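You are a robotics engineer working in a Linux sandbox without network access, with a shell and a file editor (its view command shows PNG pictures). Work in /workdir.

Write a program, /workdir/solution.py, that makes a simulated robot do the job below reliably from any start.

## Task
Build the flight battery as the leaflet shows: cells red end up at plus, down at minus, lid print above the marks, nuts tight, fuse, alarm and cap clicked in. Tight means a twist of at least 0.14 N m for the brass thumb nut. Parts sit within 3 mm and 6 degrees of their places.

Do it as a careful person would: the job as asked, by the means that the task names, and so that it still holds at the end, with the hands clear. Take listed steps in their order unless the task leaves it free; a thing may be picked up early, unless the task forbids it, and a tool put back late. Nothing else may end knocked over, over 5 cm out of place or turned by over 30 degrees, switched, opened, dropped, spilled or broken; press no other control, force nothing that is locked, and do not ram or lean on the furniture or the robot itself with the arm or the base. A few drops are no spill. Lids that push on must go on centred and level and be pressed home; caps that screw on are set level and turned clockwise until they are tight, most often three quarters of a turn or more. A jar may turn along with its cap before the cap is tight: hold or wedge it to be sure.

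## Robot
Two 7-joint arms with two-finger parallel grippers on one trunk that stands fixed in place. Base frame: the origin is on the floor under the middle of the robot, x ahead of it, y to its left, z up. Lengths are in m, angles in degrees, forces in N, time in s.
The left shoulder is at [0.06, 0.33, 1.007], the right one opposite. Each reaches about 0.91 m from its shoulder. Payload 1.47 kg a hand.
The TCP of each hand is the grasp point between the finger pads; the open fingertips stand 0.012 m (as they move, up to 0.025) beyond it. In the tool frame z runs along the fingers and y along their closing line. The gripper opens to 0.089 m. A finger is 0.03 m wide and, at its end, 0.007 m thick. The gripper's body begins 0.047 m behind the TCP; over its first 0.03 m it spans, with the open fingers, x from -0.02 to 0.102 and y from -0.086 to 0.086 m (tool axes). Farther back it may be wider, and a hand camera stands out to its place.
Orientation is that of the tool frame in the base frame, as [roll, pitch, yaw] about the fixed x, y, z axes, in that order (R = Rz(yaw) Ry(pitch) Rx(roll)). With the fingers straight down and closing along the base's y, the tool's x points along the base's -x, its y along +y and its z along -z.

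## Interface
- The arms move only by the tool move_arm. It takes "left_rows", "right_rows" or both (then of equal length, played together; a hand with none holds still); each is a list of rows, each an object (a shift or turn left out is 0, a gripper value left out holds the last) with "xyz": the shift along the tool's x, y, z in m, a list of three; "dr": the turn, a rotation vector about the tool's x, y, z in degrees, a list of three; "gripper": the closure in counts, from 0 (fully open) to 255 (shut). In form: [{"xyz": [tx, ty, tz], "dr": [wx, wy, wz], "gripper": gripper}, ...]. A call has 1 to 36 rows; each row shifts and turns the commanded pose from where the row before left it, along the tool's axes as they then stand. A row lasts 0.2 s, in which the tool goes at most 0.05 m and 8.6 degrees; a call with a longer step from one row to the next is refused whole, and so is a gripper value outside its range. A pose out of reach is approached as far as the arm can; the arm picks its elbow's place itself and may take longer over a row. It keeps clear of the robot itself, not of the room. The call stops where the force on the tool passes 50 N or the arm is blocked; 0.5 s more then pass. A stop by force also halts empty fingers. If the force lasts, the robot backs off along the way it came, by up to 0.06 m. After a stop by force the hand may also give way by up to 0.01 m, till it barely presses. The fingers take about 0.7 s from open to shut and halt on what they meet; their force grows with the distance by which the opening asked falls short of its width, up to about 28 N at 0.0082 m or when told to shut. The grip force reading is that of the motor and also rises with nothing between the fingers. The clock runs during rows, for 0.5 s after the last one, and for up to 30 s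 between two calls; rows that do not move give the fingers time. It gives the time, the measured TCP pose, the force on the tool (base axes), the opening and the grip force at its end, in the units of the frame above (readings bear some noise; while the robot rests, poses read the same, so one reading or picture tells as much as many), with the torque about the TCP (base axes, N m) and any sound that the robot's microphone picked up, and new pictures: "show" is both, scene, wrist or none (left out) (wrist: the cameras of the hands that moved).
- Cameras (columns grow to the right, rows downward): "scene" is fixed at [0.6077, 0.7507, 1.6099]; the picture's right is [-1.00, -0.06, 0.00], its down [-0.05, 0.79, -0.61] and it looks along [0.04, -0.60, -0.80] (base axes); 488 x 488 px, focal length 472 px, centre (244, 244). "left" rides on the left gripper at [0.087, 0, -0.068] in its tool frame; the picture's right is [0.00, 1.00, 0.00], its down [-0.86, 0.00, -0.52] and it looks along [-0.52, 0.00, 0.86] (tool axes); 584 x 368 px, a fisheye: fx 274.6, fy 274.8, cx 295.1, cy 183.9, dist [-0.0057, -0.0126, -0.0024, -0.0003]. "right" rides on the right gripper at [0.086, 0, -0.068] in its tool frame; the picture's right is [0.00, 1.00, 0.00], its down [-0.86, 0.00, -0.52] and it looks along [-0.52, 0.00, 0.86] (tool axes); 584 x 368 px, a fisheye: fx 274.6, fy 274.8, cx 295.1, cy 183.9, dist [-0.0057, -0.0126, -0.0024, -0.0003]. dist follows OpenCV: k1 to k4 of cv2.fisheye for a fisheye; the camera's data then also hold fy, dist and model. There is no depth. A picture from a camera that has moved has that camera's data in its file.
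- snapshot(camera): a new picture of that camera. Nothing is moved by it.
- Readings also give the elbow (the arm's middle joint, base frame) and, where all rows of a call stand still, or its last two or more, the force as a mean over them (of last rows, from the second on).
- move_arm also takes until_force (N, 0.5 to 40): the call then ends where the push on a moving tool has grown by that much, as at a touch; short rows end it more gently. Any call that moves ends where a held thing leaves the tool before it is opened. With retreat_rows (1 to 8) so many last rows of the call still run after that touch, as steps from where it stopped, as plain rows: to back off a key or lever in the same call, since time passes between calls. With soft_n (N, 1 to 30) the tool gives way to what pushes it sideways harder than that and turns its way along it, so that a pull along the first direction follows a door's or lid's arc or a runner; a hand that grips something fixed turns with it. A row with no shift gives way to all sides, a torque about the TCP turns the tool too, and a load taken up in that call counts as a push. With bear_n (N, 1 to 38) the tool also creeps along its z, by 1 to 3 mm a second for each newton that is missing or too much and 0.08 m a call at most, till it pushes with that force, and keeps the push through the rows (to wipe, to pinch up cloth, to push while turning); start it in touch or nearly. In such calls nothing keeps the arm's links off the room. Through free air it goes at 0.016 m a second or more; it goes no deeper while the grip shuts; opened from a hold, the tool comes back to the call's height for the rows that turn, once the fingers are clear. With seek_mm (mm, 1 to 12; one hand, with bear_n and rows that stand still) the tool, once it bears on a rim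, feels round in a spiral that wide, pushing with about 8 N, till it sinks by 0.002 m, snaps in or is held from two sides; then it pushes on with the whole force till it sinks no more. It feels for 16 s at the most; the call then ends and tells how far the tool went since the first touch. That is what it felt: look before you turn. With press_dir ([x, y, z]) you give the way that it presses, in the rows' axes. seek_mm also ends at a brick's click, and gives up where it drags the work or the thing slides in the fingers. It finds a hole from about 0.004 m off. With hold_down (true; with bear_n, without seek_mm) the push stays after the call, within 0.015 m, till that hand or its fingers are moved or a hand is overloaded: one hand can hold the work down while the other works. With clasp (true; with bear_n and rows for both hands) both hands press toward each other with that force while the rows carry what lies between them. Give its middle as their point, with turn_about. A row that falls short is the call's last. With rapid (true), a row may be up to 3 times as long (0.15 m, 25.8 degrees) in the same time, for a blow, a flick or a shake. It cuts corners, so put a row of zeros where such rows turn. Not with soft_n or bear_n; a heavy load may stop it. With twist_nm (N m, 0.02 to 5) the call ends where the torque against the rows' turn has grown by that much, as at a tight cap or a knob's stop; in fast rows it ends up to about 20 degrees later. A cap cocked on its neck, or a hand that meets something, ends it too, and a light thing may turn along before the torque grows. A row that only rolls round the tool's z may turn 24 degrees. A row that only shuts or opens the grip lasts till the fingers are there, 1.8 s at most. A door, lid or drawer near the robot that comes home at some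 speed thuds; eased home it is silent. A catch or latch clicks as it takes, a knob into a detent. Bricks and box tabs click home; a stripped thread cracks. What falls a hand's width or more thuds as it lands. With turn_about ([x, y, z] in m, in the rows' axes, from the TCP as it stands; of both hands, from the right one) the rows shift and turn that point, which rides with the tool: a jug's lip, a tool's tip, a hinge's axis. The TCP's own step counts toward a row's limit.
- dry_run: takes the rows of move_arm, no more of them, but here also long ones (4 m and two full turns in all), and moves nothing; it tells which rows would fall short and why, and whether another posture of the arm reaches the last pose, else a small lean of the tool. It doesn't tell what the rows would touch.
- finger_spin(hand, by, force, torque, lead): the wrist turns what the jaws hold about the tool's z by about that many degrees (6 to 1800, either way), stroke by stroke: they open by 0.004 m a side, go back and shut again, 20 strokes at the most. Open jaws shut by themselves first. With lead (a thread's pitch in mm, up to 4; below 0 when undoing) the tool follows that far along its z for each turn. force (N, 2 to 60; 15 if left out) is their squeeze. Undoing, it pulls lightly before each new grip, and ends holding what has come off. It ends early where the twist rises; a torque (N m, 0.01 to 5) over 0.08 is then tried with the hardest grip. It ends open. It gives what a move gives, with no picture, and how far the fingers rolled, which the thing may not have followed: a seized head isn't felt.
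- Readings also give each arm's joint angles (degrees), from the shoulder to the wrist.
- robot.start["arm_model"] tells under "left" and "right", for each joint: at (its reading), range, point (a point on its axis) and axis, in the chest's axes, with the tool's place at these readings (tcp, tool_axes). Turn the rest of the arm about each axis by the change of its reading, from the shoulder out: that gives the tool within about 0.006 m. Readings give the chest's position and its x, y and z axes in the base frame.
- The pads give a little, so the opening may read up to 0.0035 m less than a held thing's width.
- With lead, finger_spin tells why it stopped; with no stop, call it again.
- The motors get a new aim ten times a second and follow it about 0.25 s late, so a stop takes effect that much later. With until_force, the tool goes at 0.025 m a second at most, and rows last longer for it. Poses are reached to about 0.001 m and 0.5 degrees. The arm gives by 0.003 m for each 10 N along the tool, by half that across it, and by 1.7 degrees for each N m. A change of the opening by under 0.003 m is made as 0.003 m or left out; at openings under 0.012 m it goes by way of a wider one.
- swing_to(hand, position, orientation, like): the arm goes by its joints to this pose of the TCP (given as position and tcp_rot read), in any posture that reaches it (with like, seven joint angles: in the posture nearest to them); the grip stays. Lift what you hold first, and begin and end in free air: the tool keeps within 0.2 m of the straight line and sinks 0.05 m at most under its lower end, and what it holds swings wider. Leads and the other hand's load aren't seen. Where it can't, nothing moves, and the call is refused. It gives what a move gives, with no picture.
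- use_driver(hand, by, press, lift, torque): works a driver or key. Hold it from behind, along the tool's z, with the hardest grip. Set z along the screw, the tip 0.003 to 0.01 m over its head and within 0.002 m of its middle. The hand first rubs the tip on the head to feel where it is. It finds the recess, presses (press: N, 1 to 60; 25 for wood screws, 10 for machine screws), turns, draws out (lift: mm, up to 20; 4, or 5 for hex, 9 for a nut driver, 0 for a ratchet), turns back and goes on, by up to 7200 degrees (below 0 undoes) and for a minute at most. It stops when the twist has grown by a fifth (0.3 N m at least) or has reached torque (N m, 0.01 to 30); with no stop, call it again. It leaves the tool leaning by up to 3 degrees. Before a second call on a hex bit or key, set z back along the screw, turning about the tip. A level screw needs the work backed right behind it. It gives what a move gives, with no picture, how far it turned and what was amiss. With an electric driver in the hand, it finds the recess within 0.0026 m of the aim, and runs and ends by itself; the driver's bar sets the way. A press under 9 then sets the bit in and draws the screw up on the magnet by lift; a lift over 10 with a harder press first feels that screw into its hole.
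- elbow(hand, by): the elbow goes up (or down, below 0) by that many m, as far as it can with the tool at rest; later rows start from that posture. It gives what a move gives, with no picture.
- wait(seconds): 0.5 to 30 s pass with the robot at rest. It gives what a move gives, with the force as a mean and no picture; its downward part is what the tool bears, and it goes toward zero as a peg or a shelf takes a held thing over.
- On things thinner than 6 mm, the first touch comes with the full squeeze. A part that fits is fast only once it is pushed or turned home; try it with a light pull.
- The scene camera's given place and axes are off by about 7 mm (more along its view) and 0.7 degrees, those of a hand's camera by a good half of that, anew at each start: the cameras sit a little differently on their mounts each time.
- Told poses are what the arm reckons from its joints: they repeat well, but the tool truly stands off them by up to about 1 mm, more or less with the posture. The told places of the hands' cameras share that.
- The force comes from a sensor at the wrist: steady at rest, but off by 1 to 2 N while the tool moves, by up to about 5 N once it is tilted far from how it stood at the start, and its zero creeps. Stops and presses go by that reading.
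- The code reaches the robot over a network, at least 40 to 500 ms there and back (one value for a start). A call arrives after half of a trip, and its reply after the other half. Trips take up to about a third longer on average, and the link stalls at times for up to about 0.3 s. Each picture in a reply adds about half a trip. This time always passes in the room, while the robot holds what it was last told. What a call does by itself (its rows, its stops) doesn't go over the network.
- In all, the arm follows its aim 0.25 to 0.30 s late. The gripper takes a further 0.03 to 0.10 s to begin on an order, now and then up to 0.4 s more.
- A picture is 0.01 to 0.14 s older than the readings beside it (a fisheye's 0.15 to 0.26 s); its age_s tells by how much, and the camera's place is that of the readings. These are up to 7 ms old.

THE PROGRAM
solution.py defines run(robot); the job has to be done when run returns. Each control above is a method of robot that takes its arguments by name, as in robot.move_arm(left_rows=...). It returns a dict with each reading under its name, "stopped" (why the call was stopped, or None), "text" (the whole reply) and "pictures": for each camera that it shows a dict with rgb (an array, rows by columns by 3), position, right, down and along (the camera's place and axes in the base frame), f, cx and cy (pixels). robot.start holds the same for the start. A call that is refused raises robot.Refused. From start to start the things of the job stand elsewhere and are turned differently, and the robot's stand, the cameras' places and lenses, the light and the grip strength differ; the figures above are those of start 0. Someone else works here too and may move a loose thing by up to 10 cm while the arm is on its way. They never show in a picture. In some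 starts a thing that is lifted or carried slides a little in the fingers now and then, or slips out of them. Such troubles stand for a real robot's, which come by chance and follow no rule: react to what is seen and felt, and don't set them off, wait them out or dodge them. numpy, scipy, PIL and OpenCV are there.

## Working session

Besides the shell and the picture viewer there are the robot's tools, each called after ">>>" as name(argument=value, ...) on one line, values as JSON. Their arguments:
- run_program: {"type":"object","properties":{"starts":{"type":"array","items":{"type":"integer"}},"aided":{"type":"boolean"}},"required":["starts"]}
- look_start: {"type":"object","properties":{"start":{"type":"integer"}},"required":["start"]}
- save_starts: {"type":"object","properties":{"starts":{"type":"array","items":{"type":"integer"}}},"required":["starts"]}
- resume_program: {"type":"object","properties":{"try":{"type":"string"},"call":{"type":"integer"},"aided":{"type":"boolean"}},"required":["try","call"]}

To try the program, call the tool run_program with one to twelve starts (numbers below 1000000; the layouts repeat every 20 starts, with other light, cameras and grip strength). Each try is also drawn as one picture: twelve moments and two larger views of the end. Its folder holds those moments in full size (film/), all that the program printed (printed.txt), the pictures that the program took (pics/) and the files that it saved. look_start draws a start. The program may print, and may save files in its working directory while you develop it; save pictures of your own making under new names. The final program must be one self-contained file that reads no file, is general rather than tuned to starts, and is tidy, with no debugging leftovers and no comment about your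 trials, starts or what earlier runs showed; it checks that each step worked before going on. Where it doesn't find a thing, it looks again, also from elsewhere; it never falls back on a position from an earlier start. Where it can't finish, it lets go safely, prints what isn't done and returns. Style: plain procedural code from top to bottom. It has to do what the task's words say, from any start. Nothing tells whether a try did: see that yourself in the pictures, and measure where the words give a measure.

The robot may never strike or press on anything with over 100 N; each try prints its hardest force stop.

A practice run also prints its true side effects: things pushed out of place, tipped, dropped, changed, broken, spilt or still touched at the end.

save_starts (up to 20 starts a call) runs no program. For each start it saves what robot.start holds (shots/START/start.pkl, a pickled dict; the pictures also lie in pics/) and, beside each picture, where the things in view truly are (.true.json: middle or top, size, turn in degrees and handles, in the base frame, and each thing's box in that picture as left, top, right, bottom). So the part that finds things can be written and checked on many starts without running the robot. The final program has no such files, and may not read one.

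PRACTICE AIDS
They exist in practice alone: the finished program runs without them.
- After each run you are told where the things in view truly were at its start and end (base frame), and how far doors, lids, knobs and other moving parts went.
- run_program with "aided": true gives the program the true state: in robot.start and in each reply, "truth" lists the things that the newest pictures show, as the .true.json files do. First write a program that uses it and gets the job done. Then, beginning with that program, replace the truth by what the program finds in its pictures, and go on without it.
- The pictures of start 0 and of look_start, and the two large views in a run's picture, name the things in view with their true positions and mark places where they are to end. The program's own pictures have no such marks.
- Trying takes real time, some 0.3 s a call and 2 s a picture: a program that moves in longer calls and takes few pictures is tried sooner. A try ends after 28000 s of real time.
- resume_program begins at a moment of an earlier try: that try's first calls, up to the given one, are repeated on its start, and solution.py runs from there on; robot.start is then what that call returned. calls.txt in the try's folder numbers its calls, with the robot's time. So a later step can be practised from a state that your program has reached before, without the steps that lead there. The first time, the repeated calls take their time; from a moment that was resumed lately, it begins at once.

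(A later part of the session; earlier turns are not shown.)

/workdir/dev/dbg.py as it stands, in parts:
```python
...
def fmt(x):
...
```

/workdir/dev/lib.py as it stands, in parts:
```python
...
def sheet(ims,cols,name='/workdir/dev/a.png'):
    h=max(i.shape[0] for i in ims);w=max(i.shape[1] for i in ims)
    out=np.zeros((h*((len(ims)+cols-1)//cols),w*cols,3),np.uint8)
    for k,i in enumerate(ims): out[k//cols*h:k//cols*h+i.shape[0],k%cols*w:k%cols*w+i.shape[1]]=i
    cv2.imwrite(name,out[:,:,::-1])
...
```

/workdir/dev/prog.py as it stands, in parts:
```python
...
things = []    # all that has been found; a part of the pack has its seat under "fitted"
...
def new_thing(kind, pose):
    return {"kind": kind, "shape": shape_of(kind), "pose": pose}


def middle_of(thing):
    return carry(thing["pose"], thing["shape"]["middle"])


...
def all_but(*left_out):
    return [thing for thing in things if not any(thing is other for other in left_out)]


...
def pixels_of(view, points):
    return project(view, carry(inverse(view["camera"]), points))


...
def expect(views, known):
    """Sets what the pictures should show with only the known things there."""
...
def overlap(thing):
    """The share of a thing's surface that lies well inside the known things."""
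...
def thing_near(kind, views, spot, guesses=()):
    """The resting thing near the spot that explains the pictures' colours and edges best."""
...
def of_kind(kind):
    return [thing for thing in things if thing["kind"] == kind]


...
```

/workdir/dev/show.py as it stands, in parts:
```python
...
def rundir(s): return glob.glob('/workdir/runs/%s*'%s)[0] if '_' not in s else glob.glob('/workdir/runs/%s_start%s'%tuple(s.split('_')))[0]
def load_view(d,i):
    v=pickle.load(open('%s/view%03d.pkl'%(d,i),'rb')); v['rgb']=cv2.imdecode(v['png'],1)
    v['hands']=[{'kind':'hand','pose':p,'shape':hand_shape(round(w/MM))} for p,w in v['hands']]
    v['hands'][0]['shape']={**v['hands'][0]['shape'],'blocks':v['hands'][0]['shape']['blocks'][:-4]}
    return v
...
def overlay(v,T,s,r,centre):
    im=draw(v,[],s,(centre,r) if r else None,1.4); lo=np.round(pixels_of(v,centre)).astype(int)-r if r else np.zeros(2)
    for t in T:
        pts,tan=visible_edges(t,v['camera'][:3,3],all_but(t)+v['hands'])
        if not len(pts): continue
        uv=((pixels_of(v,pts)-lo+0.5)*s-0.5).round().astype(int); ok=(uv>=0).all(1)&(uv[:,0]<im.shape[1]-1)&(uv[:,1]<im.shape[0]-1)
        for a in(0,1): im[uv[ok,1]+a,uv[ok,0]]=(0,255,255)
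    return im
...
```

```bash
cd /workdir/dev; cat src/c_vision.py
```

```text
# ---------------------------------------------------------------- pictures

# Against the table's grey: log red/green, log blue/green, their spreads, least and most brightness.
COLOURS = {
    "table": (0.0, 0.0, 0.04, 0.05, 0.76, 1.15), "wood": (0.21, -0.36, 0.04, 0.08, 0.65, 1.55),
    "orange": (0.5, -0.53, 0.09, 0.14, 0.4, 1.8), "red": (1.0, -0.1, 0.2, 0.12, 0.65, 1.7),
    "brass": (0.26, -0.88, 0.06, 0.17, 0.55, 1.3), "yellow": (0.26, -1.08, 0.05, 0.2, 1.15, 2.0),
    "lime": (0.02, -0.56, 0.05, 0.13, 0.6, 1.8), "green": (-0.6, -0.58, 0.15, 0.11, 0.5, 1.4),
    "blue": (-0.4, 0.35, 0.17, 0.11, 0.45, 1.5), "slate": (0.0, 0.02, 0.05, 0.06, 0.25, 0.68),
    "black": (0.0, -0.01, 0.06, 0.08, 0.0, 0.45), "steel": (0.0, 0.0, 0.06, 0.07, 1.12, 2.0),
    "white": (0.04, -0.06, 0.06, 0.07, 1.1, 2.2),
}
NAMES = list(COLOURS)
WORTH = 120  # edge points err alike, so a body counts for no more than this many in one picture
NARROW_REACHES, WIDE_REACHES = (4, 3, 2, 2, 1.5), (10, 6, 3, 2, 2, 1.5)  # pixels searched for an edge, step by step
CROSS = cv2.getStructuringElement(cv2.MORPH_CROSS, (3, 3))


def project(view, points):
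    """Pixels of points given in the camera's frame."""
    x, y, z = points[..., 0], points[..., 1], points[..., 2]
    fx, fy, cx, cy, *dist = view["lens"]
    off = np.sqrt(x * x + y * y) + 1e-9
    angle = np.arctan2(off, z)
    square = angle * angle
    scale = angle / off * (1 + square * (dist[0] + square * (dist[1] + square * (dist[2] + square * dist[3]))))
    return np.stack([cx + fx * x * scale, cy + fy * y * scale], -1).astype(points.dtype)


def pixels_of(view, points):
    return project(view, carry(inverse(view["camera"]), points))


def in_picture(view, pixels, border=4):
    limit = np.array(view["rgb"].shape[1::-1]) - 1 - border
    return (((pixels > border) & (pixels < limit)).all(-1)
            & (np.linalg.norm(pixels - view["lens"][2:4], axis=-1) < view["lens"][0] - border))


def sample(image, pixels, how=cv2.INTER_LINEAR):
    return cv2.remap(image, np.asarray(pixels, np.float32), None, how)


@lru_cache(maxsize=None)
def coarse_rays(lens, size):
    """The rays of a picture at half its size, in the camera's frame."""
    rows, columns = np.mgrid[0.5:size[0]:2, 0.5:size[1]:2]
    x, y = (columns - lens[2]) / lens[0], (rows - lens[3]) / lens[1]
    angle = off = np.hypot(x, y) + 1e-9
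    for _ in range(8):
        angle = off / np.polyval([*lens[:3:-1], 1], angle ** 2)
    return np.dstack([x / off * np.sin(angle), y / off * np.sin(angle), np.cos(angle)]).astype(np.float32)


def hand_thing(hand):
    return {"kind": "hand", "shape": hand_shape(round(readings[hand + "_gripper_width"] / MM)), "pose": tool(hand)}


def tool(hand):
    rotation = Rotation.from_euler("xyz", readings[hand + "_tcp_rot"], degrees=True).as_matrix()
    return frame(readings[hand + "_position"], rotation)


def view_from(hand, picture):
    axes = Rotation.from_matrix(np.transpose([picture["right"], picture["down"], picture["along"]])).as_matrix()
    own = hand_thing(hand)
    own["shape"] = {**own["shape"], "blocks": own["shape"]["blocks"][:-4]}
    return {"rgb": np.asarray(picture["rgb"]), "hands": [own, hand_thing(OTHER[hand])], "hand": hand,
            "width": readings[hand + "_gripper_width"],
            "lens": tuple(map(float, (picture["f"], picture["fy"], picture["cx"], picture["cy"], *picture["dist"]))),
            "camera": frame(picture["position"], axes) @ mounts.get(hand, np.eye(4))}


def table_grey(view):
    """The colour of the bare table, from the plain pixels whose rays end on it."""
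    rays = coarse_rays(view["lens"], view["rgb"].shape[:2]) @ view["camera"][:3, :3].T
    spots = view["camera"][:3, 3] + rays * (TABLE - view["camera"][2, 3]) / np.minimum(rays[..., 2:], -1e-3)
    rgb = view["rgb"][::2, ::2].astype(np.float32)
    plain = (np.abs(spots[..., :2] - (0.7, 0)) < (0.2, 0.6)).all(-1) & (np.ptp(rgb, axis=2) < 0.25 * rgb.max(2))
    plain &= rgb[..., 1] > 0.6 * np.percentile(rgb[..., 1], 70)
    if plain.mean() > 0.08:
        whites[view["hand"]] = np.median(rgb[plain], axis=0)
    return whites.get(view["hand"], np.full(3, 110, np.float32))


def likeness(view):
    """For each colour, how like it each pixel is, from 0 to 255."""
    if "likeness" not in view:
        rgb = cv2.GaussianBlur(view["rgb"].astype(np.float32), (0, 0), 0.6) / table_grey(view)
        red, green, blue = np.log(np.moveaxis(rgb, 2, 0) + 0.1)
        light = np.log(rgb.max(2) + 0.01)
        layers = []
        for warm, cool, warm_spread, cool_spread, least, most in COLOURS.values():
            beyond = np.clip(light, float(np.log(least + 0.01)), float(np.log(most))) - light
            square = ((red - green - warm) / warm_spread) ** 2 + ((blue - green - cool) / cool_spread) ** 2
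            layers.append((255 / (1 + (square + (beyond / 0.06) ** 2) / 8) ** 4).astype(np.uint8))
        view["likeness"] = np.array(layers)
    return view["likeness"]


def paint(view, thing):
    """Adds a thing to what a picture is expected to show."""
    eye, shape = inverse(thing["pose"]) @ view["camera"], thing["shape"]
    points = carry(inverse(eye), shape["edges"][0])
    pixels = project(view, points[points[:, 2] > 0]) / 2
    if len(pixels):
        (left, top), (right, bottom) = np.maximum([pixels.min(0) - 2, pixels.max(0) + 3], 0).astype(int)
        rays, label, depth = (image[top:bottom, left:right] for image in (
            coarse_rays(view["lens"], view["rgb"].shape[:2]), view["label"], view["depth"]))
        far, found = (a.reshape(depth.shape) for a in
                      cast(shape["blocks"], eye[:3, 3], rays.reshape(-1, 3) @ eye[:3, :3].T))
        nearer = far < depth
        depth[nearer] = (far + 0.02 * (found == 0) * (thing["kind"] in BOARDS))[nearer]
        label[nearer] = np.array([NAMES.index(b["colour"]) if b["colour"] != "hole" else 0
                                  for b in shape["blocks"]])[found[nearer]]


def expect(views, known):
    """Sets what the pictures should show with only the known things there."""
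    for view in views:
        inside = in_picture(view, project(view, coarse_rays(view["lens"], view["rgb"].shape[:2])))
        view["label"], view["depth"] = np.zeros(inside.shape, np.uint8), np.float32(2) * inside
        for thing in known + view["hands"]:
            paint(view, thing)


def evidence(view, colours):
    """How much better each colour explains the pixels than the known things do, and those things' distances."""
    like = likeness(view)
    label, depth = (cv2.resize(view[name], like.shape[:0:-1], interpolation=cv2.INTER_NEAREST)
                    for name in ("label", "depth"))
    known = np.maximum(np.take_along_axis(like, label[None], 0)[0], like[0]).astype(np.float32)
    gains = []
    for colour in colours:
        own, rival = like[NAMES.index(colour)], known if colour == "wood" else np.maximum(known, like[1]) + 3
        gain = (own - rival) / (own + rival + 5)
        # Blur takes about a pixel off each coloured patch.
        gains.append(gain if colour in ("slate", "black", "wood") else cv2.dilate(gain, CROSS))
    return gains, depth


# ---------------------------------------------------------------- finding parts by their colours

def blocked(eye, points, others, slack=MM):
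    """Which points the other things hide from the eye."""
    rays, far = unit(points - eye), np.linalg.norm(points - eye, axis=1)
    hidden = np.zeros(len(points), bool)
    for other in others:
        offset, back = middle_of(other) - eye, inverse(other["pose"])
        near = np.linalg.norm(offset - rays * np.clip(rays @ offset, 0, far)[:, None], axis=1)
        near = near < other["shape"]["radius"]
        if near.any():
            depth = cast(other["shape"]["blocks"], carry(back, eye), rays[near] @ back[:3, :3].T)[0]
            hidden[near] |= depth < far[near] - slack
    return hidden


def likely_spots(kind, views, count, near, within):
    """The places over the table where a kind's colour shows unexplained in most pictures."""
    shape = shape_of(kind)
    colour = KEY_COLOURS.get(kind, shape["blocks"][0]["colour"])
    step = 4 * MM
    plan = np.moveaxis(np.mgrid[0.486:0.96:step, -0.66:0.66:step], 0, -1).astype(np.float32)
    heights = {"cell": (13, 40), "panel": (6, 52)}.get(kind, (20,) if stands_level(kind) else (5, 10, 15))
    shelves = (28, 62, 84, 102, 116) if pack_parts() else ()  # heights at which a part may lie on the pack
    points = np.stack([np.dstack([plan, np.full(plan.shape[:2], TABLE + h * MM, np.float32)]) for h in heights + shelves])
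    allowed = np.linalg.norm(points[..., :2] - near[:2], axis=-1) < within
    allowed[len(heights):] &= over_pack(points[len(heights):])
    total, seen = np.zeros((2,) + points.shape[:-1], np.float32)
    for view in views:
        (gain,), depth = evidence(view, [colour])
        for layer, spots in enumerate(carry(inverse(view["camera"]).astype(np.float32), points)):
            pixels = project(view, spots)
            visible = sample(depth, pixels, cv2.INTER_NEAREST) > np.linalg.norm(spots, axis=-1)
            total[layer] += sample(gain, pixels) * visible
            seen[layer] += visible
    blur = np.clip(0.3 * shape["radius"] / step, 1, 14) if kind != "cell" else 1.5
    strength = np.maximum(total / (seen + 0.5), 0)
    strength = ndimage.gaussian_filter(strength, (0, blur, blur)) * allowed
    peaks = np.argwhere((strength == ndimage.maximum_filter(strength, (3, 5, 5))) & (strength > 0.1 * strength.max()))
    return [points[tuple(peak)] for peak in sorted(peaks, key=lambda peak: -strength[tuple(peak)])[:count]]


def views_of(views, spot, radius):
    """The nearest few pictures that show a place."""
    usable = [view for view in views if in_picture(view, pixels_of(view, spot), -radius / 2 / MM)]
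    return sorted(usable, key=lambda view: np.linalg.norm(view["camera"][:3, 3] - spot))[:4]


def scorer(shape, usable, spot):
    """A function that gives, for poses near the spot, the picture area explained and the area shown."""
    colours, starts = np.unique(shape["colours"], return_index=True)
    layers = [evidence(view, colours) for view in usable]

    def score(poses):
        explained, shown = np.zeros((2, len(poses)))
        for view, (gains, depth) in zip(usable, layers):
            seen = (inverse(view["camera"]) @ poses).astype(np.float32)
            points = shape["points"] @ seen[:, :3, :3].transpose(0, 2, 1) + seen[:, None, :3, 3]
            middles = seen[:, :3, :3] @ shape["middle"] + seen[:, :3, 3]
            sights = (-np.einsum("nij,ni->nj", seen[:, :3, :3], middles) @ SIGHTS.T).argmax(1)
            pixels, far = project(view, points), np.sqrt(np.einsum("...i,...i", points, points))
            areas = shape["areas"][sights] * (sample(depth, pixels, cv2.INTER_NEAREST) > far - 2 * MM)
            areas *= (float(np.linalg.norm(view["camera"][:3, 3] - spot)) / far) ** 2
            for gain, first, last in zip(gains, starts, [*starts[1:], None]):
                explained += (sample(gain, pixels[:, first:last]) * areas[:, first:last]).sum(1)
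            shown += areas.sum(1)
        return explained / max(len(usable), 1), shown / max(len(usable), 1)
    return score


def height_of(shape, poses):
    """How far each pose holds a body above the table and the boards; below 0 where it sinks in."""
    points = shape["corners"] @ poses[..., :3, :3].swapaxes(-1, -2) + poses[..., None, :3, 3]
    heights = points[..., 2] - TABLE
    for board in things:
        if board["kind"] in BOARDS and board["shape"] is not shape:
            plate = distance_to(board["shape"]["blocks"][0], carry(inverse(board["pose"]), points))
            heights = np.minimum(heights, plate)
    return heights.min(-1)


def climb(shape, merit, poses, steps, free=(1, 1, 1, 1, 1, 1)):
    """Improves each pose by trial steps along and about its axes; gives the poses best first."""
    levers = np.sqrt((shape["half"] ** 2).sum() - shape["half"] ** 2)
    moves = np.diag(np.r_[1, 1, 1, 1.3 / levers])[np.array(free, bool)]
    pivot, rows = frame(shape["middle"]), np.arange(len(poses))
    merits = merit(poses)
    for step in steps:
        trials = poses[:, None] @ (pivot @ twisted(np.r_[moves, -moves] * step) @ inverse(pivot))
        found = merit(trials.reshape(-1, 4, 4)).reshape(len(poses), -1)
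        ahead, behind = np.hsplit(found, 2)
        bend = np.maximum(2 * merits[:, None] - ahead - behind, 1e-6)
        joint = poses @ pivot @ twisted(np.clip((ahead - behind) / 2 / bend, -1, 1) @ moves * step) @ inverse(pivot)
        trials = np.concatenate([trials, joint[:, None], poses[:, None]], 1)
        found = np.c_[found, merit(joint), merits]
        poses, merits = trials[rows, found.argmax(1)], found.max(1)
    return poses[np.argsort(-merits)]


def ways_up(kind):
    """Directions in a part's frame that may point up as it lies."""
    if stands_level(kind):
        return [Z]
    if kind in ("cell", "nut"):
        return [turn(Y, angle) @ Z for angle in range(0, 181, 30)]
    ups = [up for up in product((-1, 0, 1), repeat=3) if any(up) and (up[1], up[0]) >= (0, 0)]
    if kind in ("lid", "grid", "panel"):
        return [np.array(up, float) for up in (*ups, (0, -1, 0)) if np.abs(up).sum() == 1 and not up[0]]
    return unit(np.array(ups, float))


def sameness(kind, one, other):
    """How far apart two poses of a part are, in m, where turns that leave it as it looks don't count."""
    shape = shape_of(kind)
    axes = [Z] if kind in ("cell", "nut") else [X, Y] if kind == "panel" else [X, Z]
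    cosines = [(one[:3, :3] @ axis) @ (other[:3, :3] @ axis) for axis in axes]
    cosines = [c if axis is Z or stands_level(kind) or kind == "lid" else abs(c) for c, axis in zip(cosines, axes)]
    apart = np.linalg.norm(carry(one, shape["middle"]) - carry(other, shape["middle"]))
    return apart + np.arccos(np.clip(min(cosines), -1, 1)) * shape["radius"]


def distinct(kind, poses, count):
    kept = []
    for pose in poses:
        if len(kept) < count and all(sameness(kind, pose, other) > 5 * MM for other in kept):
            kept.append(pose)
    return np.array(kept)


def flipped(shape, pose, axis, degrees):
    return pose @ frame(shape["middle"], turn(axis, degrees)) @ frame(-shape["middle"])


def settled(shape, pose):
    """The pose turned into its nearest rest and let down onto what is under it."""
    up = pose[:3, :3] @ shape["rests"][(shape["rests"] @ pose[2, :3]).argmax()]
    middle = frame(carry(pose, shape["middle"]))
    pose = shifted(middle @ frame(rotation=turn_onto(up, Z)) @ inverse(middle) @ pose, 0.01 * Z)
    for _ in range(8):
        pose = shifted(pose, -height_of(shape, pose) * Z)
    return pose


def overlap(thing):
    """The share of a thing's surface that lies well inside the known things."""
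    skin = carry(thing["pose"], thing["shape"]["skin"])
    inside = np.zeros(len(skin), bool)
    for other in things:
        points, blocks = carry(inverse(other["pose"]), skin), other["shape"]["blocks"]
        if np.linalg.norm(middle_of(other) - middle_of(thing)) < other["shape"]["radius"] + thing["shape"]["radius"]:
            inside |= (block_at(blocks, points[:, None] + 2 * MM * AXES) >= 0).all(1)
    return inside.mean()


def thing_near(kind, views, spot, guesses=()):
    """The resting thing near the spot that explains the pictures' colours and edges best."""
    shape = shape_of(kind)
    views = views_of(views, spot, shape["radius"])
    score = scorer(shape, views, spot)
    planar, long = stands_level(kind), shape["radius"] > 0.06
    free = (1, 1, 0, 0, 0, 1) if planar else (1, 1, 1, 1, 1, kind not in ("cell", "nut"))

    def merit(poses):
        height = 0 if planar else height_of(shape, poses) / MM
        return score(poses)[0] - 0.03 * np.maximum(-height - 1, 0) - 0.025 * np.clip(height - 1.5, 0, 8)

    seeds = []
    for up in ways_up(kind):
        poses = np.array([frame(spot, turn(Z, yaw) @ turn_onto(up, Z)) for yaw in range(0, 360, 12)])
        poses = poses @ frame(-shape["middle"])
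        sink = carry(poses[0], shape["edges"][0])[:, 2].min() - TABLE - (0 if planar else 4 * MM)
        poses[:, 2, 3] -= min(sink, 0) if over_pack(spot) else sink
        merits = merit(poses)
        peaks = np.flatnonzero((merits >= np.roll(merits, 1)) & (merits >= np.roll(merits, -1)))
        seeds += list(poses[peaks[np.argsort(-merits[peaks])[:4 if planar else 2]]])
    step = np.clip(0.15 * shape["radius"], 2.5 * MM, 12 * MM)
    poses = distinct(kind, climb(shape, merit, np.array(seeds), step * np.array([1, 1, 0.7]), free), 7)
    poses = climb(shape, merit, poses, np.geomspace(0.7 * step, 1.2 * MM, 6), free)
    if long:
        variants = [poses[0] @ frame(X * shift * MM) for shift in (-50, -25, 25, 50)]
    else:
        variants = [flipped(shape, poses[0], *way) for way in ((Z, 180), (X, 180), (Y, 90), (Y, -90))]
    poses = climb(shape, merit, np.r_[poses, variants], np.array([3, 2, 1.5, 1, 0.7, 0.5]) * MM, free)
    poses = distinct(kind, poses, 3 if planar else 6)
    doubt = spread((8, 8, 0.3), (0.2, 0.2, 4)) if planar else spread(3, 8)
    reaches = (12, 9, 6, 4, 3, 2) if long else (4, 3, 2, 1.5)

    def sharpened(pose):
        thing = new_thing(kind, pose)
        (good, count), = measure([[thing]], views, [doubt], reaches=reaches)
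        (explained,), (shown,) = score(thing["pose"][None])
        upright = thing["pose"][2, 2] > 0.96
        return {**thing, "match": explained / (shown + 0.05), "fit": good / (count + 10), "edges": count,
                "merit": merit(thing["pose"][None])[0] + 0.1 * upright - 3 * overlap(thing)}

    merits = merit(poses)
    if long and not planar:
        guesses = [*guesses, settled(shape, poses[0])]
    elif kind == "nut":  # its outline tells little of how it lies
        ways = [turn(Z, yaw) @ turn(Y, tilt) for yaw, tilt in ((0, 0), (0, 180), *product(range(0, 360, 20), [90]))]
        rests = [settled(shape, frame(carry(poses[0], shape["middle"]) - way @ shape["middle"], way)) for way in ways]
        guesses = [*guesses, *climb(shape, merit, np.array(rests), np.array([2, 1, 0.5]) * MM, (1, 1, 1, 0, 0, 0))]
    found = [sharpened(pose) for pose in [*poses[merits >= merits[0] - 0.25], *guesses]]
    if kind in (*BOARDS, "lid"):
        found += [sharpened(flipped(shape, thing["pose"], Z, 180)) for thing in found[:2]]
    most = max(thing["edges"] for thing in found) + 10
    for thing in found:
        thing["merit"] += (2 * thing["fit"] - 0.8) * thing["edges"] / most
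    return max(found, key=lambda thing: thing["merit"])


def search(kind, views, near, within, tries=3):
    """The best unexplained thing of a kind that the pictures show within a distance of a place, or None."""
    found = []
    for spot in likely_spots(kind, views, tries, near, within):
        thing = thing_near(kind, views, spot)
        if thing["match"] > 0.55 and thing["fit"] > 0.7:
            return thing
        if thing["match"] > 0.2 and thing["fit"] > 0.25:
            found.append(thing)
    return max(found, key=lambda thing: thing["merit"], default=None)


def white_border(views, length):
    """The pose of a straight border of that length, roughly along y, beyond which the table's plane looks white.
    None if there is none."""
    xs, ys, steps, found = np.arange(0.78, 1.08, 2 * MM), np.arange(-0.5, 0.5, 4 * MM), 0, []
    for view in views:
        pixels = pixels_of(view, np.concatenate(np.meshgrid(xs, ys, TABLE, indexing="ij"), 2))
        light = np.maximum(sample((view["rgb"] / table_grey(view)).min(2), pixels), 1.05)
        clear = in_picture(view, pixels)
        steps += np.clip(light[2:] - light[:-2], -0.15, 0.15) * (clear[2:] & clear[:-2])
    rows, columns = np.indices((len(xs) - 2, len(ys)))
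    for slope in np.arange(-0.45, 0.451, 0.005) if views else ():
        sheared = sample(steps, np.dstack([columns, rows + slope * ys / (2 * MM)]))
        means = ndimage.uniform_filter1d(sheared, round(length / np.hypot(1, slope) / (4 * MM)), mode="constant")
        row, column = np.unravel_index(means.argmax(), means.shape)
        found.append((means.max(), xs[row + 1] + slope * ys[column], ys[column], -np.arctan(slope) / DEGREE))
    strength, x, y, heading = max(found, default=(0, 0, 0, 0))
    return frame((x, y, TABLE), turn(Z, heading)) if strength > 0.1 else None


# ---------------------------------------------------------------- measuring by edges

def edge_lines(view, camera, points, tangents):
    """For edge points in the base frame: their pixels, the picture's directions across them, and how many
    pixels they go that way as they move along each axis."""
    back = inverse(camera)
    pixels = project(view, carry(back, points))
    slopes = np.stack([project(view, carry(back, points + 1e-5 * axis)) - pixels for axis in (X, Y, Z)], -1) / 1e-5
    across = unit(np.einsum("nij,nj->ni", slopes, tangents))[:, ::-1] * (-1, 1)
    return pixels, across, np.einsum("ni,nij->nj", across, slopes)


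def rises(view, pixels, across, steps):
    """How the colour changes at steps across each edge point."""
    line = pixels[:, None] + across[:, None] * np.r_[steps[0] - 0.5, steps, steps[-1] + 0.5][:, None]
    corner = np.clip(line.min((0, 1)) - 5, 0, np.array(view["rgb"].shape[1::-1]) - 8).astype(int)
    right, bottom = np.maximum(line.max((0, 1)) + 6, corner + 8).astype(int)
    image = cv2.GaussianBlur(view["rgb"][corner[1]:bottom, corner[0]:right].astype(np.float32), (0, 0), 0.6)
    along = across[:, None, ::-1] * (1, -1)
    profile = sum(sample(image, line - corner + side * along, cv2.INTER_CUBIC) for side in (-0.7, 0.7)) / 2
    return profile[:, 2:] - profile[:, :-2]


def likely_offsets(view, thing, eye, points, lines, reach, ways):
    """The edge points' offsets under the one shift of a thing that puts its colours on the right sides of them.
    The ways are the three directions of that shift, each as long as it is free."""
    pixels, across, slopes = lines
    steps, back, blocks = np.arange(-reach - 4, reach + 4.1, 0.5), inverse(thing["pose"]), thing["shape"]["blocks"]
    names = np.array([-1 if block["colour"] in ("hole", "steel") else NAMES.index(block["colour"]) for block in blocks] + [-1])
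    sides = [names[cast(blocks, carry(back, eye), unit(points + side * unit(slopes) - eye) @ back[:3, :3].T)[1]]
             for side in (-0.6 * MM, 0.6 * MM)]
    votes = 0.06 * np.sqrt(np.minimum(np.linalg.norm(rises(view, pixels, across, steps), axis=2), 60))
    for sign, colours in zip((-1, 1), sides):
        for colour in set(colours[(sides[0] != sides[1]) & (colours >= 0)]):
            rows = (colours == colour) & (sides[0] != sides[1])
            like = sample(likeness(view)[colour], pixels[rows, None] + across[rows, None] * steps[:, None])
            like = np.minimum(like / 80, 1)
            votes[rows] += sign * ndimage.correlate1d(like, np.sign(np.arange(-8, 9)) / 8, mode="nearest")
    shifts = np.mgrid[-7:8, -7:8, -7:8].reshape(3, -1) / 7
    shifts = shifts[:, np.linalg.norm(shifts, axis=0) <= 1]
    offsets = np.clip(slopes @ ways @ shifts * reach / np.median(np.linalg.norm(slopes, axis=1)), -reach - 4, reach + 4)
    met = np.take_along_axis(votes, np.round(2 * (offsets - steps[0])).astype(int), 1).mean(0)
    return offsets[:, (met - 0.04 * (shifts ** 2).sum(0)).argmax()]


def edge_offsets(view, lines, reach, likely=0, outward=None):
    """How many pixels across each edge point the picture's edge lies, and the weight of that. With outward,
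    only steps from dark to light that way count."""
    pixels, across, slopes = lines
    pixels, steps = pixels + across * np.reshape(likely, (-1, 1)), np.arange(-reach - 0.5, reach + 0.6, 0.5)
    rise = rises(view, pixels, across, steps)
    if outward is None:
        rise = np.linalg.norm(rise, axis=2)
    else:
        rise = np.maximum(rise.sum(2) * np.sign((slopes * outward).sum(1))[:, None], 0)
    before, at, after, steps = rise[:, :-2], rise[:, 1:-1], rise[:, 2:], steps[1:-1]
    merit = np.sqrt(at) * (at >= before) * (at >= after) * np.exp(-(steps / reach) ** 2)
    peak = np.arange(len(pixels)), merit.argmax(1)
    offsets = steps[peak[1]] + ((before - after) / 4 / np.minimum(before - 2 * at + after, -1e-6))[peak]
    weights = np.clip((at[peak] - 3) / 15, 0, 1) * (merit[peak] > 0) * in_picture(view, pixels, reach + 3)
    return likely + offsets, weights / (1 + (4 * offsets / reach) ** 2) * (2 / reach) ** 2


def twist_terms(pose, points, slopes):
    """The slopes with a twist of the pose that carries the points."""
    local = slopes @ pose[:3, :3]
    return np.c_[local, np.cross(carry(inverse(pose), points), local)]


def visible_edges(thing, eye, others):
    points, tangents = outline_samples(thing["shape"], carry(inverse(thing["pose"]), eye))
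    points, tangents = carry(thing["pose"], points), tangents @ thing["pose"][:3, :3].T
    keep = ~blocked(eye, points, [thing]) & (np.abs((unit(points - eye) * tangents).sum(1)) < 0.95)
    points, tangents = points[keep], tangents[keep]
    aside = unit(np.cross(tangents, points - eye)) * 0.8 * MM
    keep = ~blocked(eye, np.r_[points + aside, points - aside], others, 3 * MM).reshape(2, -1).any(0)
    return points[keep], tangents[keep]


def measure(groups, views, doubts, view_doubts=None, reaches=NARROW_REACHES, axes=None):
    """Fits rigid groups of things to the pictures' edges, each camera being free to shift a little. A doubt is a
    group's spread along and about the given axes, else the base's. The first thing of a group counts most;
    for each of those it gives how many edge points fit, and of how many."""
    origins = [frame(middle_of(group[0]), rotation) for group, rotation in zip(groups, axes or [np.eye(3)] * len(groups))]
    members = [(i, thing, inverse(origins[i]) @ thing["pose"]) for i, group in enumerate(groups) for thing in group]
    origins += [view["camera"] for view in views]
    stiffness = np.concatenate([*doubts, *(view_doubts or [spread(0.4, 0.1)] * len(views))]) ** -2.0
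    twists = np.zeros((len(origins), 6))
    for reach in reaches:
        poses = origins @ twisted(twists)
        matrix, pull = np.diag(stiffness), -stiffness * twists.ravel()
        fits = np.zeros((len(groups), 2))
        for (i, thing, _), (j, view) in product(members, enumerate(views, len(groups))):
            first, eye = thing is groups[i][0], poses[j][:3, 3]
            if reach > 4 and not first:
                continue
            points, tangents = visible_edges(thing, eye, all_but(thing) + view["hands"])
            inside = in_picture(view, project(view, carry(inverse(poses[j]), points)), 6)
            points, tangents = points[inside], tangents[inside]
            if len(points):
                lines = edge_lines(view, poses[j], points, tangents)
                ways = origins[i][:3, :3] * doubts[i][:3] / doubts[i][:3].max()
                likely = likely_offsets(view, thing, eye, points, lines, reach, ways) if reach > 4 else 0
                offsets, weights = edge_offsets(view, lines, min(reach, 4), likely)
                fits[i] += np.multiply(first, (((weights > 0.05) & (np.abs(offsets) < 0.8)).sum(), len(points)))
                weights = weights * WORTH / (WORTH + len(points)) * (1 if first else 0.3)
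                terms = np.c_[twist_terms(poses[i], points, lines[2]), -twist_terms(poses[j], points, lines[2])]
                columns = np.r_[6 * i:6 * i + 6, 6 * j:6 * j + 6]
                matrix[np.ix_(columns, columns)] += terms.T @ (terms * weights[:, None])
                pull[columns] += terms.T @ (weights * offsets)
        twists += np.linalg.solve(matrix, pull).reshape(-1, 6)
        for i, thing, offset in members:
            thing["pose"] = origins[i] @ twisted(twists[i]) @ offset
    for view, twist in zip(views, twists[len(groups):]):
        view["refined"] = view["camera"] @ twisted(twist)
    return fits


def calibrate(hand, views):
    """Finds how a camera sits on its mount from the outline of its own fingers at several openings."""
    stiffness, twist = spread(3.5, 0.25) ** -2.0, np.zeros(6)
    for reach in (28, 20, 14, 10, 6, 4, 3, 2, 2, 1.5, 1.5):
        matrix, pull, fits = np.diag(stiffness), -stiffness * twist, []
        for view in views:
            blocks, pose, camera = finger_blocks(view["width"]), view["hands"][0]["pose"], view["camera"] @ twisted(twist)
            points, tangents = edge_samples(blocks, MM)
            eye = carry(inverse(pose), camera[:3, 3])
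            aside = unit(np.cross(tangents, points - eye)) * 0.5 * MM
            one, other = (cast(blocks, eye, unit(points + side * aside - eye))[1] >= 0 for side in (-1, 1))
            keep = (one != other) & (points[:, 2] > tip_at(view["width"]) - 24 * MM)
            outward = (aside * np.where(one, 1, -1)[:, None])[keep] @ pose[:3, :3].T
            points, tangents = carry(pose, points[keep]), tangents[keep] @ pose[:3, :3].T
            lines = edge_lines(view, camera, points, tangents)
            offsets, weights = edge_offsets(view, lines, reach, outward=outward)
            terms = -twist_terms(camera, points, lines[2])
            matrix += terms.T @ (terms * weights[:, None])
            pull += terms.T @ (weights * offsets)
            fits += list((weights > 0.05) & (np.abs(offsets) < 0.8))
        twist += np.linalg.solve(matrix, pull)
    if np.mean(fits) > 0.6:
        mounts[hand] = twisted(twist)
    return hand in mounts
```

```bash
cd /workdir/dev; cat > t44.py <<'EOF'
from show import *
import dbg, prog as P
d=rundir(sys.argv[1]); V=[load_view(d,int(i)) for i in sys.argv[3:]]; kind=sys.argv[2]
things[:]=[new_thing(*x) for x in V[-1]['things']]
t=min(of_kind(kind),key=lambda t:np.linalg.norm(pixels_of(V[0],middle_of(t))-(292,184))+np.linalg.norm(pixels_of(V[1],middle_of(t))-(292,184))); things[:]=all_but(t); expect(V,things)
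def mx(it,**k):
    if isinstance(it,list) and it and isinstance(it[0],dict) and 'merit' in it[0]:
        for f in it: print('   ',dbg.fmt(f),'edges',f['edges'],'merit %.2f'%f['merit'],'ov %.2f'%overlap(f))
    return max(it,**k)
P.max=lambda *a,**k: mx(a[0],**k) if len(a)==1 else max(*a,**k)
f=thing_near(kind,V,middle_of(t),[t['pose']]); print('all',dbg.fmt(f)); print('prior',dbg.fmt(t))
ims=[overlay(v,[f],2,0,middle_of(f)) for v in V]
lib.sheet(ims,1)
EOF
python3 t44.py 037_618 panel 144 145
```

```text
    panel[662.2 376.4 793.8] up[ 0.01 -0.02 -1.  ] yaw89.5 m0.69 f0.78 edges 382.0 merit 1.27 ov 0.05
    panel[661.6 375.6 791.8] up[-0.   -0.02 -1.  ] yaw-88.9 m0.66 f0.48 edges 373.0 merit 0.56 ov 0.12
    panel[663.1 376.1 792.9] up[-0.    0.02  1.  ] yaw-89.9 m0.68 f0.90 edges 380.0 merit 1.56 ov 0.02
    panel[661.4 376.2 794.5] up[0.01 0.05 1.  ] yaw89.7 m0.75 f0.72 edges 381.0 merit 1.13 ov 0.08
    panel[663.3 376.1 792.5] up[ 0.    0.03 -1.  ] yaw90.0 m0.68 f0.89 edges 378.0 merit 1.39 ov 0.06
    panel[663.1 375.8 792.4] up[-0.    0.03 -1.  ] yaw90.1 m0.68 f0.85 edges 379.0 merit 1.32 ov 0.06
all panel[663.1 376.1 792.9] up[-0.    0.02  1.  ] yaw-89.9 m0.68 f0.90
prior panel[664.9 376.3 792.8] up[-0.   -0.01 -1.  ] yaw90.0
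```

View /workdir/dev/a.png

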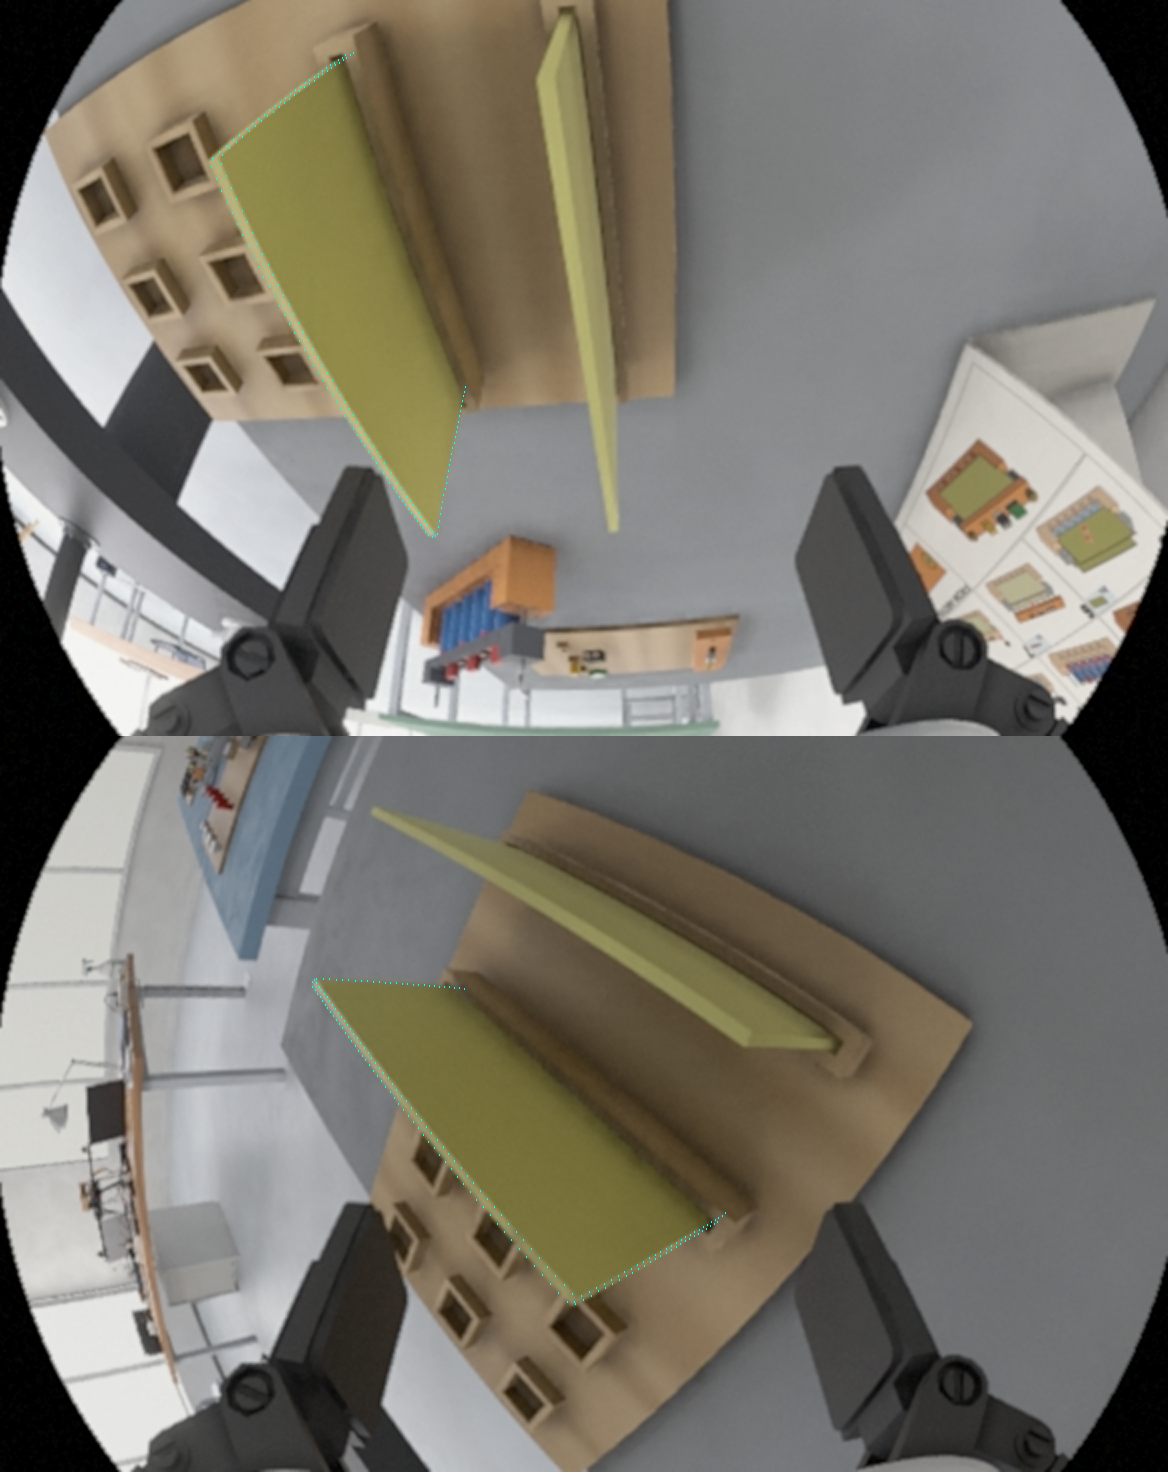

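```bash
cd /workdir/dev; sed -i 's/^t=min(of_kind(kind),key=.*); things\[:\]=all_but/t=max(of_kind(kind),key=lambda t:middle_of(t)[0]); things[:]=all_but/' t44.py; python3 t44.py 037_618 panel 144 145; python3 show.py 037_618 1.5 0 m95
```

```text
    panel[727.5 390.  796. ] up[ 0.02 -0.12  0.99] yaw-89.7 m0.73 f0.63 edges 417.0 merit 0.81 ov 0.00
    panel[733.7 371.9 800.9] up[ 0.02 -0.    1.  ] yaw90.0 m0.71 f0.74 edges 302.0 merit 0.57 ov 0.07
    panel[733.4 370.  795.3] up[ 0.    0.01 -1.  ] yaw90.0 m0.59 f0.81 edges 283.0 merit 0.44 ov 0.09
    panel[727.8 385.6 798. ] up[-0.09  0.15 -0.98] yaw-91.1 m0.64 f0.51 edges 380.0 merit 0.38 ov 0.00
    panel[727.2 415.9 795.3] up[-0.03 -0.12  0.99] yaw-90.1 m0.63 f0.56 edges 410.0 merit 0.66 ov 0.00
    panel[727.9 370.1 798.5] up[ 0.05 -0.12  0.99] yaw-89.4 m0.57 f0.71 edges 396.0 merit 0.83 ov 0.00
    panel[733.5 375.3 793.7] up[-0.01 -0.02  1.  ] yaw90.1 m0.74 f0.87 edges 282.0 merit 0.64 ov 0.09
    panel[732.  388.8 793.2] up[-0.04 -0.01  1.  ] yaw-90.3 m0.63 f0.71 edges 286.0 merit 0.31 ov 0.10
all panel[727.9 370.1 798.5] up[ 0.05 -0.12  0.99] yaw-89.4 m0.57 f0.71
prior panel[734.6 375.7 793.1] up[-0.    0.01  1.  ] yaw90.2
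```

View /workdir/dev/a.png

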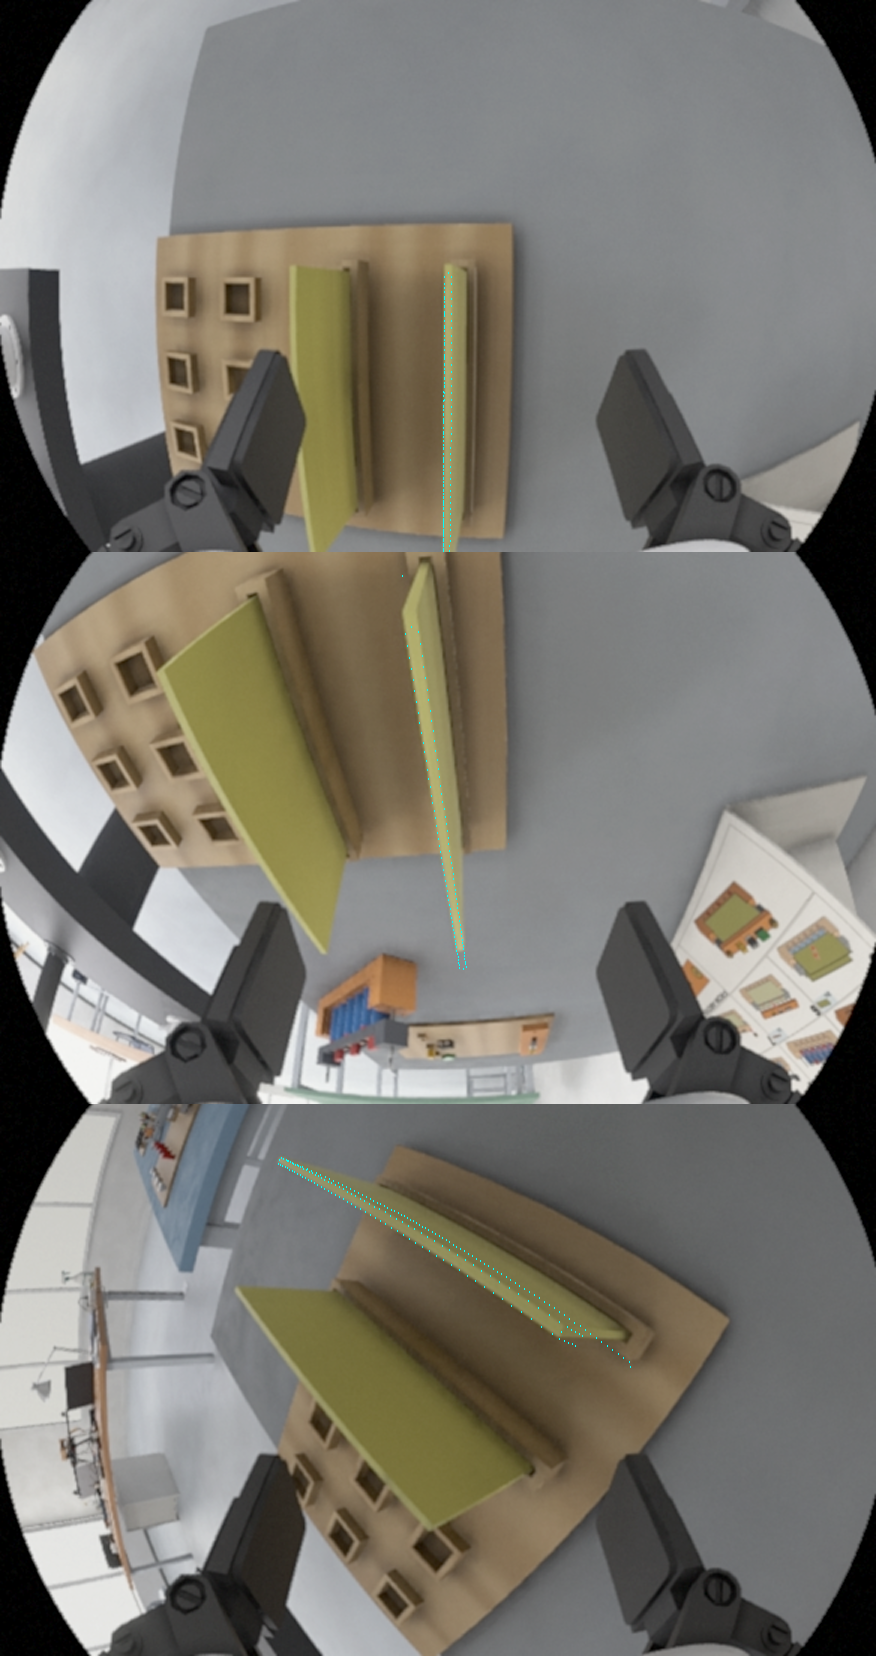

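```bash
cd /workdir/dev; grep -n "alarm" ../runs/037_start608/log.txt | grep -v "seat(\|require" | sed -E 's/^[0-9]+: *//; s/ +/ /g' | cut -c1-170 | head -50
```

```text
54 62 < search(alarm [0.7, 0.0] 1) = None 
82 118 < search(alarm [0.7, 0.0] 1) = None 
110 158 < search(alarm [0.7, 0.0] 1) = None 
1122 1924 SETBACK advance no loose alarm is to be seen
1155 1966 < search(alarm [0.7, 0.0] 1) = alarm[648.3 -86.6 764.9] up[-0.04 -0.03 1. ] yaw77.1 m0.21 f0.65 2s
1155 1966 > inspect(alarm[648.3 -86.6 764.9] up[-0.04 -0.03 1. ] yaw77.1 m0.21 f0.65)
1166 1987 < search(alarm [0.6483, -0.0866, 0.7649] 0.1400) = alarm[499.3 -96.9 756.1] up[-0.31 0.31 0.9 ] yaw-130.2 m0.58 f0.39 
1182 2014 < search(alarm [0.4993, -0.0969, 0.7561] 0.1400) = alarm[576.2 -54.1 755.4] up[-0.11 0.56 -0.82] yaw-112.2 m0.29 f0.42 
1198 2043 < search(alarm [0.5762, -0.0541, 0.7566] 0.1400) = alarm[ 487.7 -109.3 755.9] up[-0.94 0.34 -0. ] yaw178.8 m0.75 f0.39 
1198 2043 SETBACK inspect the alarm does not stay put
1228 2081 measure#211 is_there alarm 143/660 d[ 0.33 0.09 -0.13] r[ 0. -0.5 0.1]
1228 2081 < search(alarm [0.7, 0.0] 1) = None 
1228 2081 SETBACK advance no loose alarm is to be seen
1256 2116 < search(alarm [0.7, 0.0] 1) = alarm[567. -59.2 759.2] up[ 0.62 0.1 -0.78] yaw72.4 m0.30 f0.35 
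1256 2116 > inspect(alarm[567. -59.2 759.4] up[ 0.62 0.1 -0.78] yaw72.4 m0.30 f0.35)
1271 2145 < search(alarm [0.567, -0.0592, 0.7594] 0.1400) = alarm[ 484.7 -130.4 757.3] up[0.76 0.65 0.01] yaw174.9 m0.65 f0.65 
1287 2167 < search(alarm [0.4847, -0.1304, 0.7573] 0.1400) = None 
1287 2167 SETBACK inspect the alarm is not where it was
1317 2207 < search(alarm [0.7, 0.0] 1) = alarm[567.4 -64.4 753.6] up[ 0.98 -0.06 -0.18] yaw58.5 m0.42 f0.53 
1317 2207 > inspect(alarm[567.4 -64.4 754.1] up[ 0.98 -0.06 -0.18] yaw58.5 m0.42 f0.53)
1331 2237 < search(alarm [0.5674, -0.0644, 0.7541] 0.1400) = alarm[ 483.9 -136.5 756.3] up[ 0.77 0.6 -0.21] yaw179.4 m0.57 f0.45 
1346 2257 < search(alarm [0.4839, -0.1365, 0.7563] 0.1400) = None 
1346 2257 SETBACK inspect the alarm is not where it was
1376 2297 < search(alarm [0.7, 0.0] 1) = None 2s
1376 2297 SETBACK advance no loose alarm is to be seen
1404 2336 < search(alarm [0.7, 0.0] 1) = alarm[567.2 -60.7 756.3] up[-0.2 -0.04 -0.98] yaw-105.8 m0.24 f0.41 
1404 2336 > inspect(alarm[567.2 -60.7 756.7] up[-0.2 -0.04 -0.98] yaw-105.8 m0.24 f0.41)
1419 2367 < search(alarm [0.5672, -0.0607, 0.7567] 0.1400) = alarm[ 481.2 -132.4 755.1] up[ 0.82 0.57 -0.02] yaw175.0 m0.67 f0.46 
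1435 2389 < search(alarm [0.4812, -0.1324, 0.7551] 0.1400) = None 
1435 2389 SETBACK inspect the alarm is not where it was
1465 2429 < search(alarm [0.7, 0.0] 1) = alarm[564.6 -67. 754.3] up[-0.96 0.16 -0.22] yaw-146.4 m0.44 f0.47 2s
1465 2429 > inspect(alarm[564.6 -67. 755.1] up[-0.96 0.16 -0.22] yaw-146.4 m0.44 f0.47)
1480 2460 < search(alarm [0.5646, -0.067, 0.7551] 0.1400) = alarm[ 482.2 -134.6 755.2] up[0.77 0.58 0.27] yaw175.7 m0.58 f0.64 
1495 2480 < search(alarm [0.4822, -0.1346, 0.7552] 0.1400) = None 
1495 2480 SETBACK inspect the alarm is not where it was
1525 2516 < search(alarm [0.7, 0.0] 1) = None 
1525 2516 SETBACK advance no loose alarm is to be seen
1553 2553 < search(alarm [0.7, 0.0] 1) = alarm[569.1 -52.9 753.1] up[ 1. 0.07 -0.06] yaw-57.6 m0.30 f0.34 
1553 2553 > inspect(alarm[569.1 -52.9 753.1] up[ 1. 0.07 -0.06] yaw-57.6 m0.30 f0.34)
1570 2588 < search(alarm [0.5691, -0.0529, 0.7531] 0.1400) = alarm[500.6 -75.7 813.9] up[ 0.07 -0.85 0.52] yaw77.4 m0.78 f0.39 
1585 2608 < search(alarm [0.5006, -0.0757, 0.8139] 0.1400) = None 
1585 2608 SETBACK inspect the alarm is not where it was
1615 2649 < search(alarm [0.7, 0.0] 1) = alarm[564.3 -69.2 754.1] up[-0.98 0.11 -0.15] yaw-144.9 m0.45 f0.32 
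1615 2649 > inspect(alarm[564.3 -69.2 754.2] up[-0.98 0.11 -0.15] yaw-144.9 m0.45 f0.32)
1630 2680 < search(alarm [0.5643, -0.0692, 0.7542] 0.1400) = alarm[ 482.9 -139.4 754.4] up[ 0.88 -0.47 0.01] yaw-7.2 m0.63 f0.62 
1644 2698 < search(alarm [0.4829, -0.1394, 0.7544] 0.1400) = None 
1644 2698 SETBACK inspect the alarm is not where it was
1674 2739 < search(alarm [0.7, 0.0] 1) = None 2s
1674 2739 SETBACK advance no loose alarm is to be seen
1702 2778 < search(alarm [0.7, 0.0] 1) = alarm[569. -55.8 755.2] up[ 0.96 0.03 -0.28] yaw-94.8 m0.26 f0.43 
```

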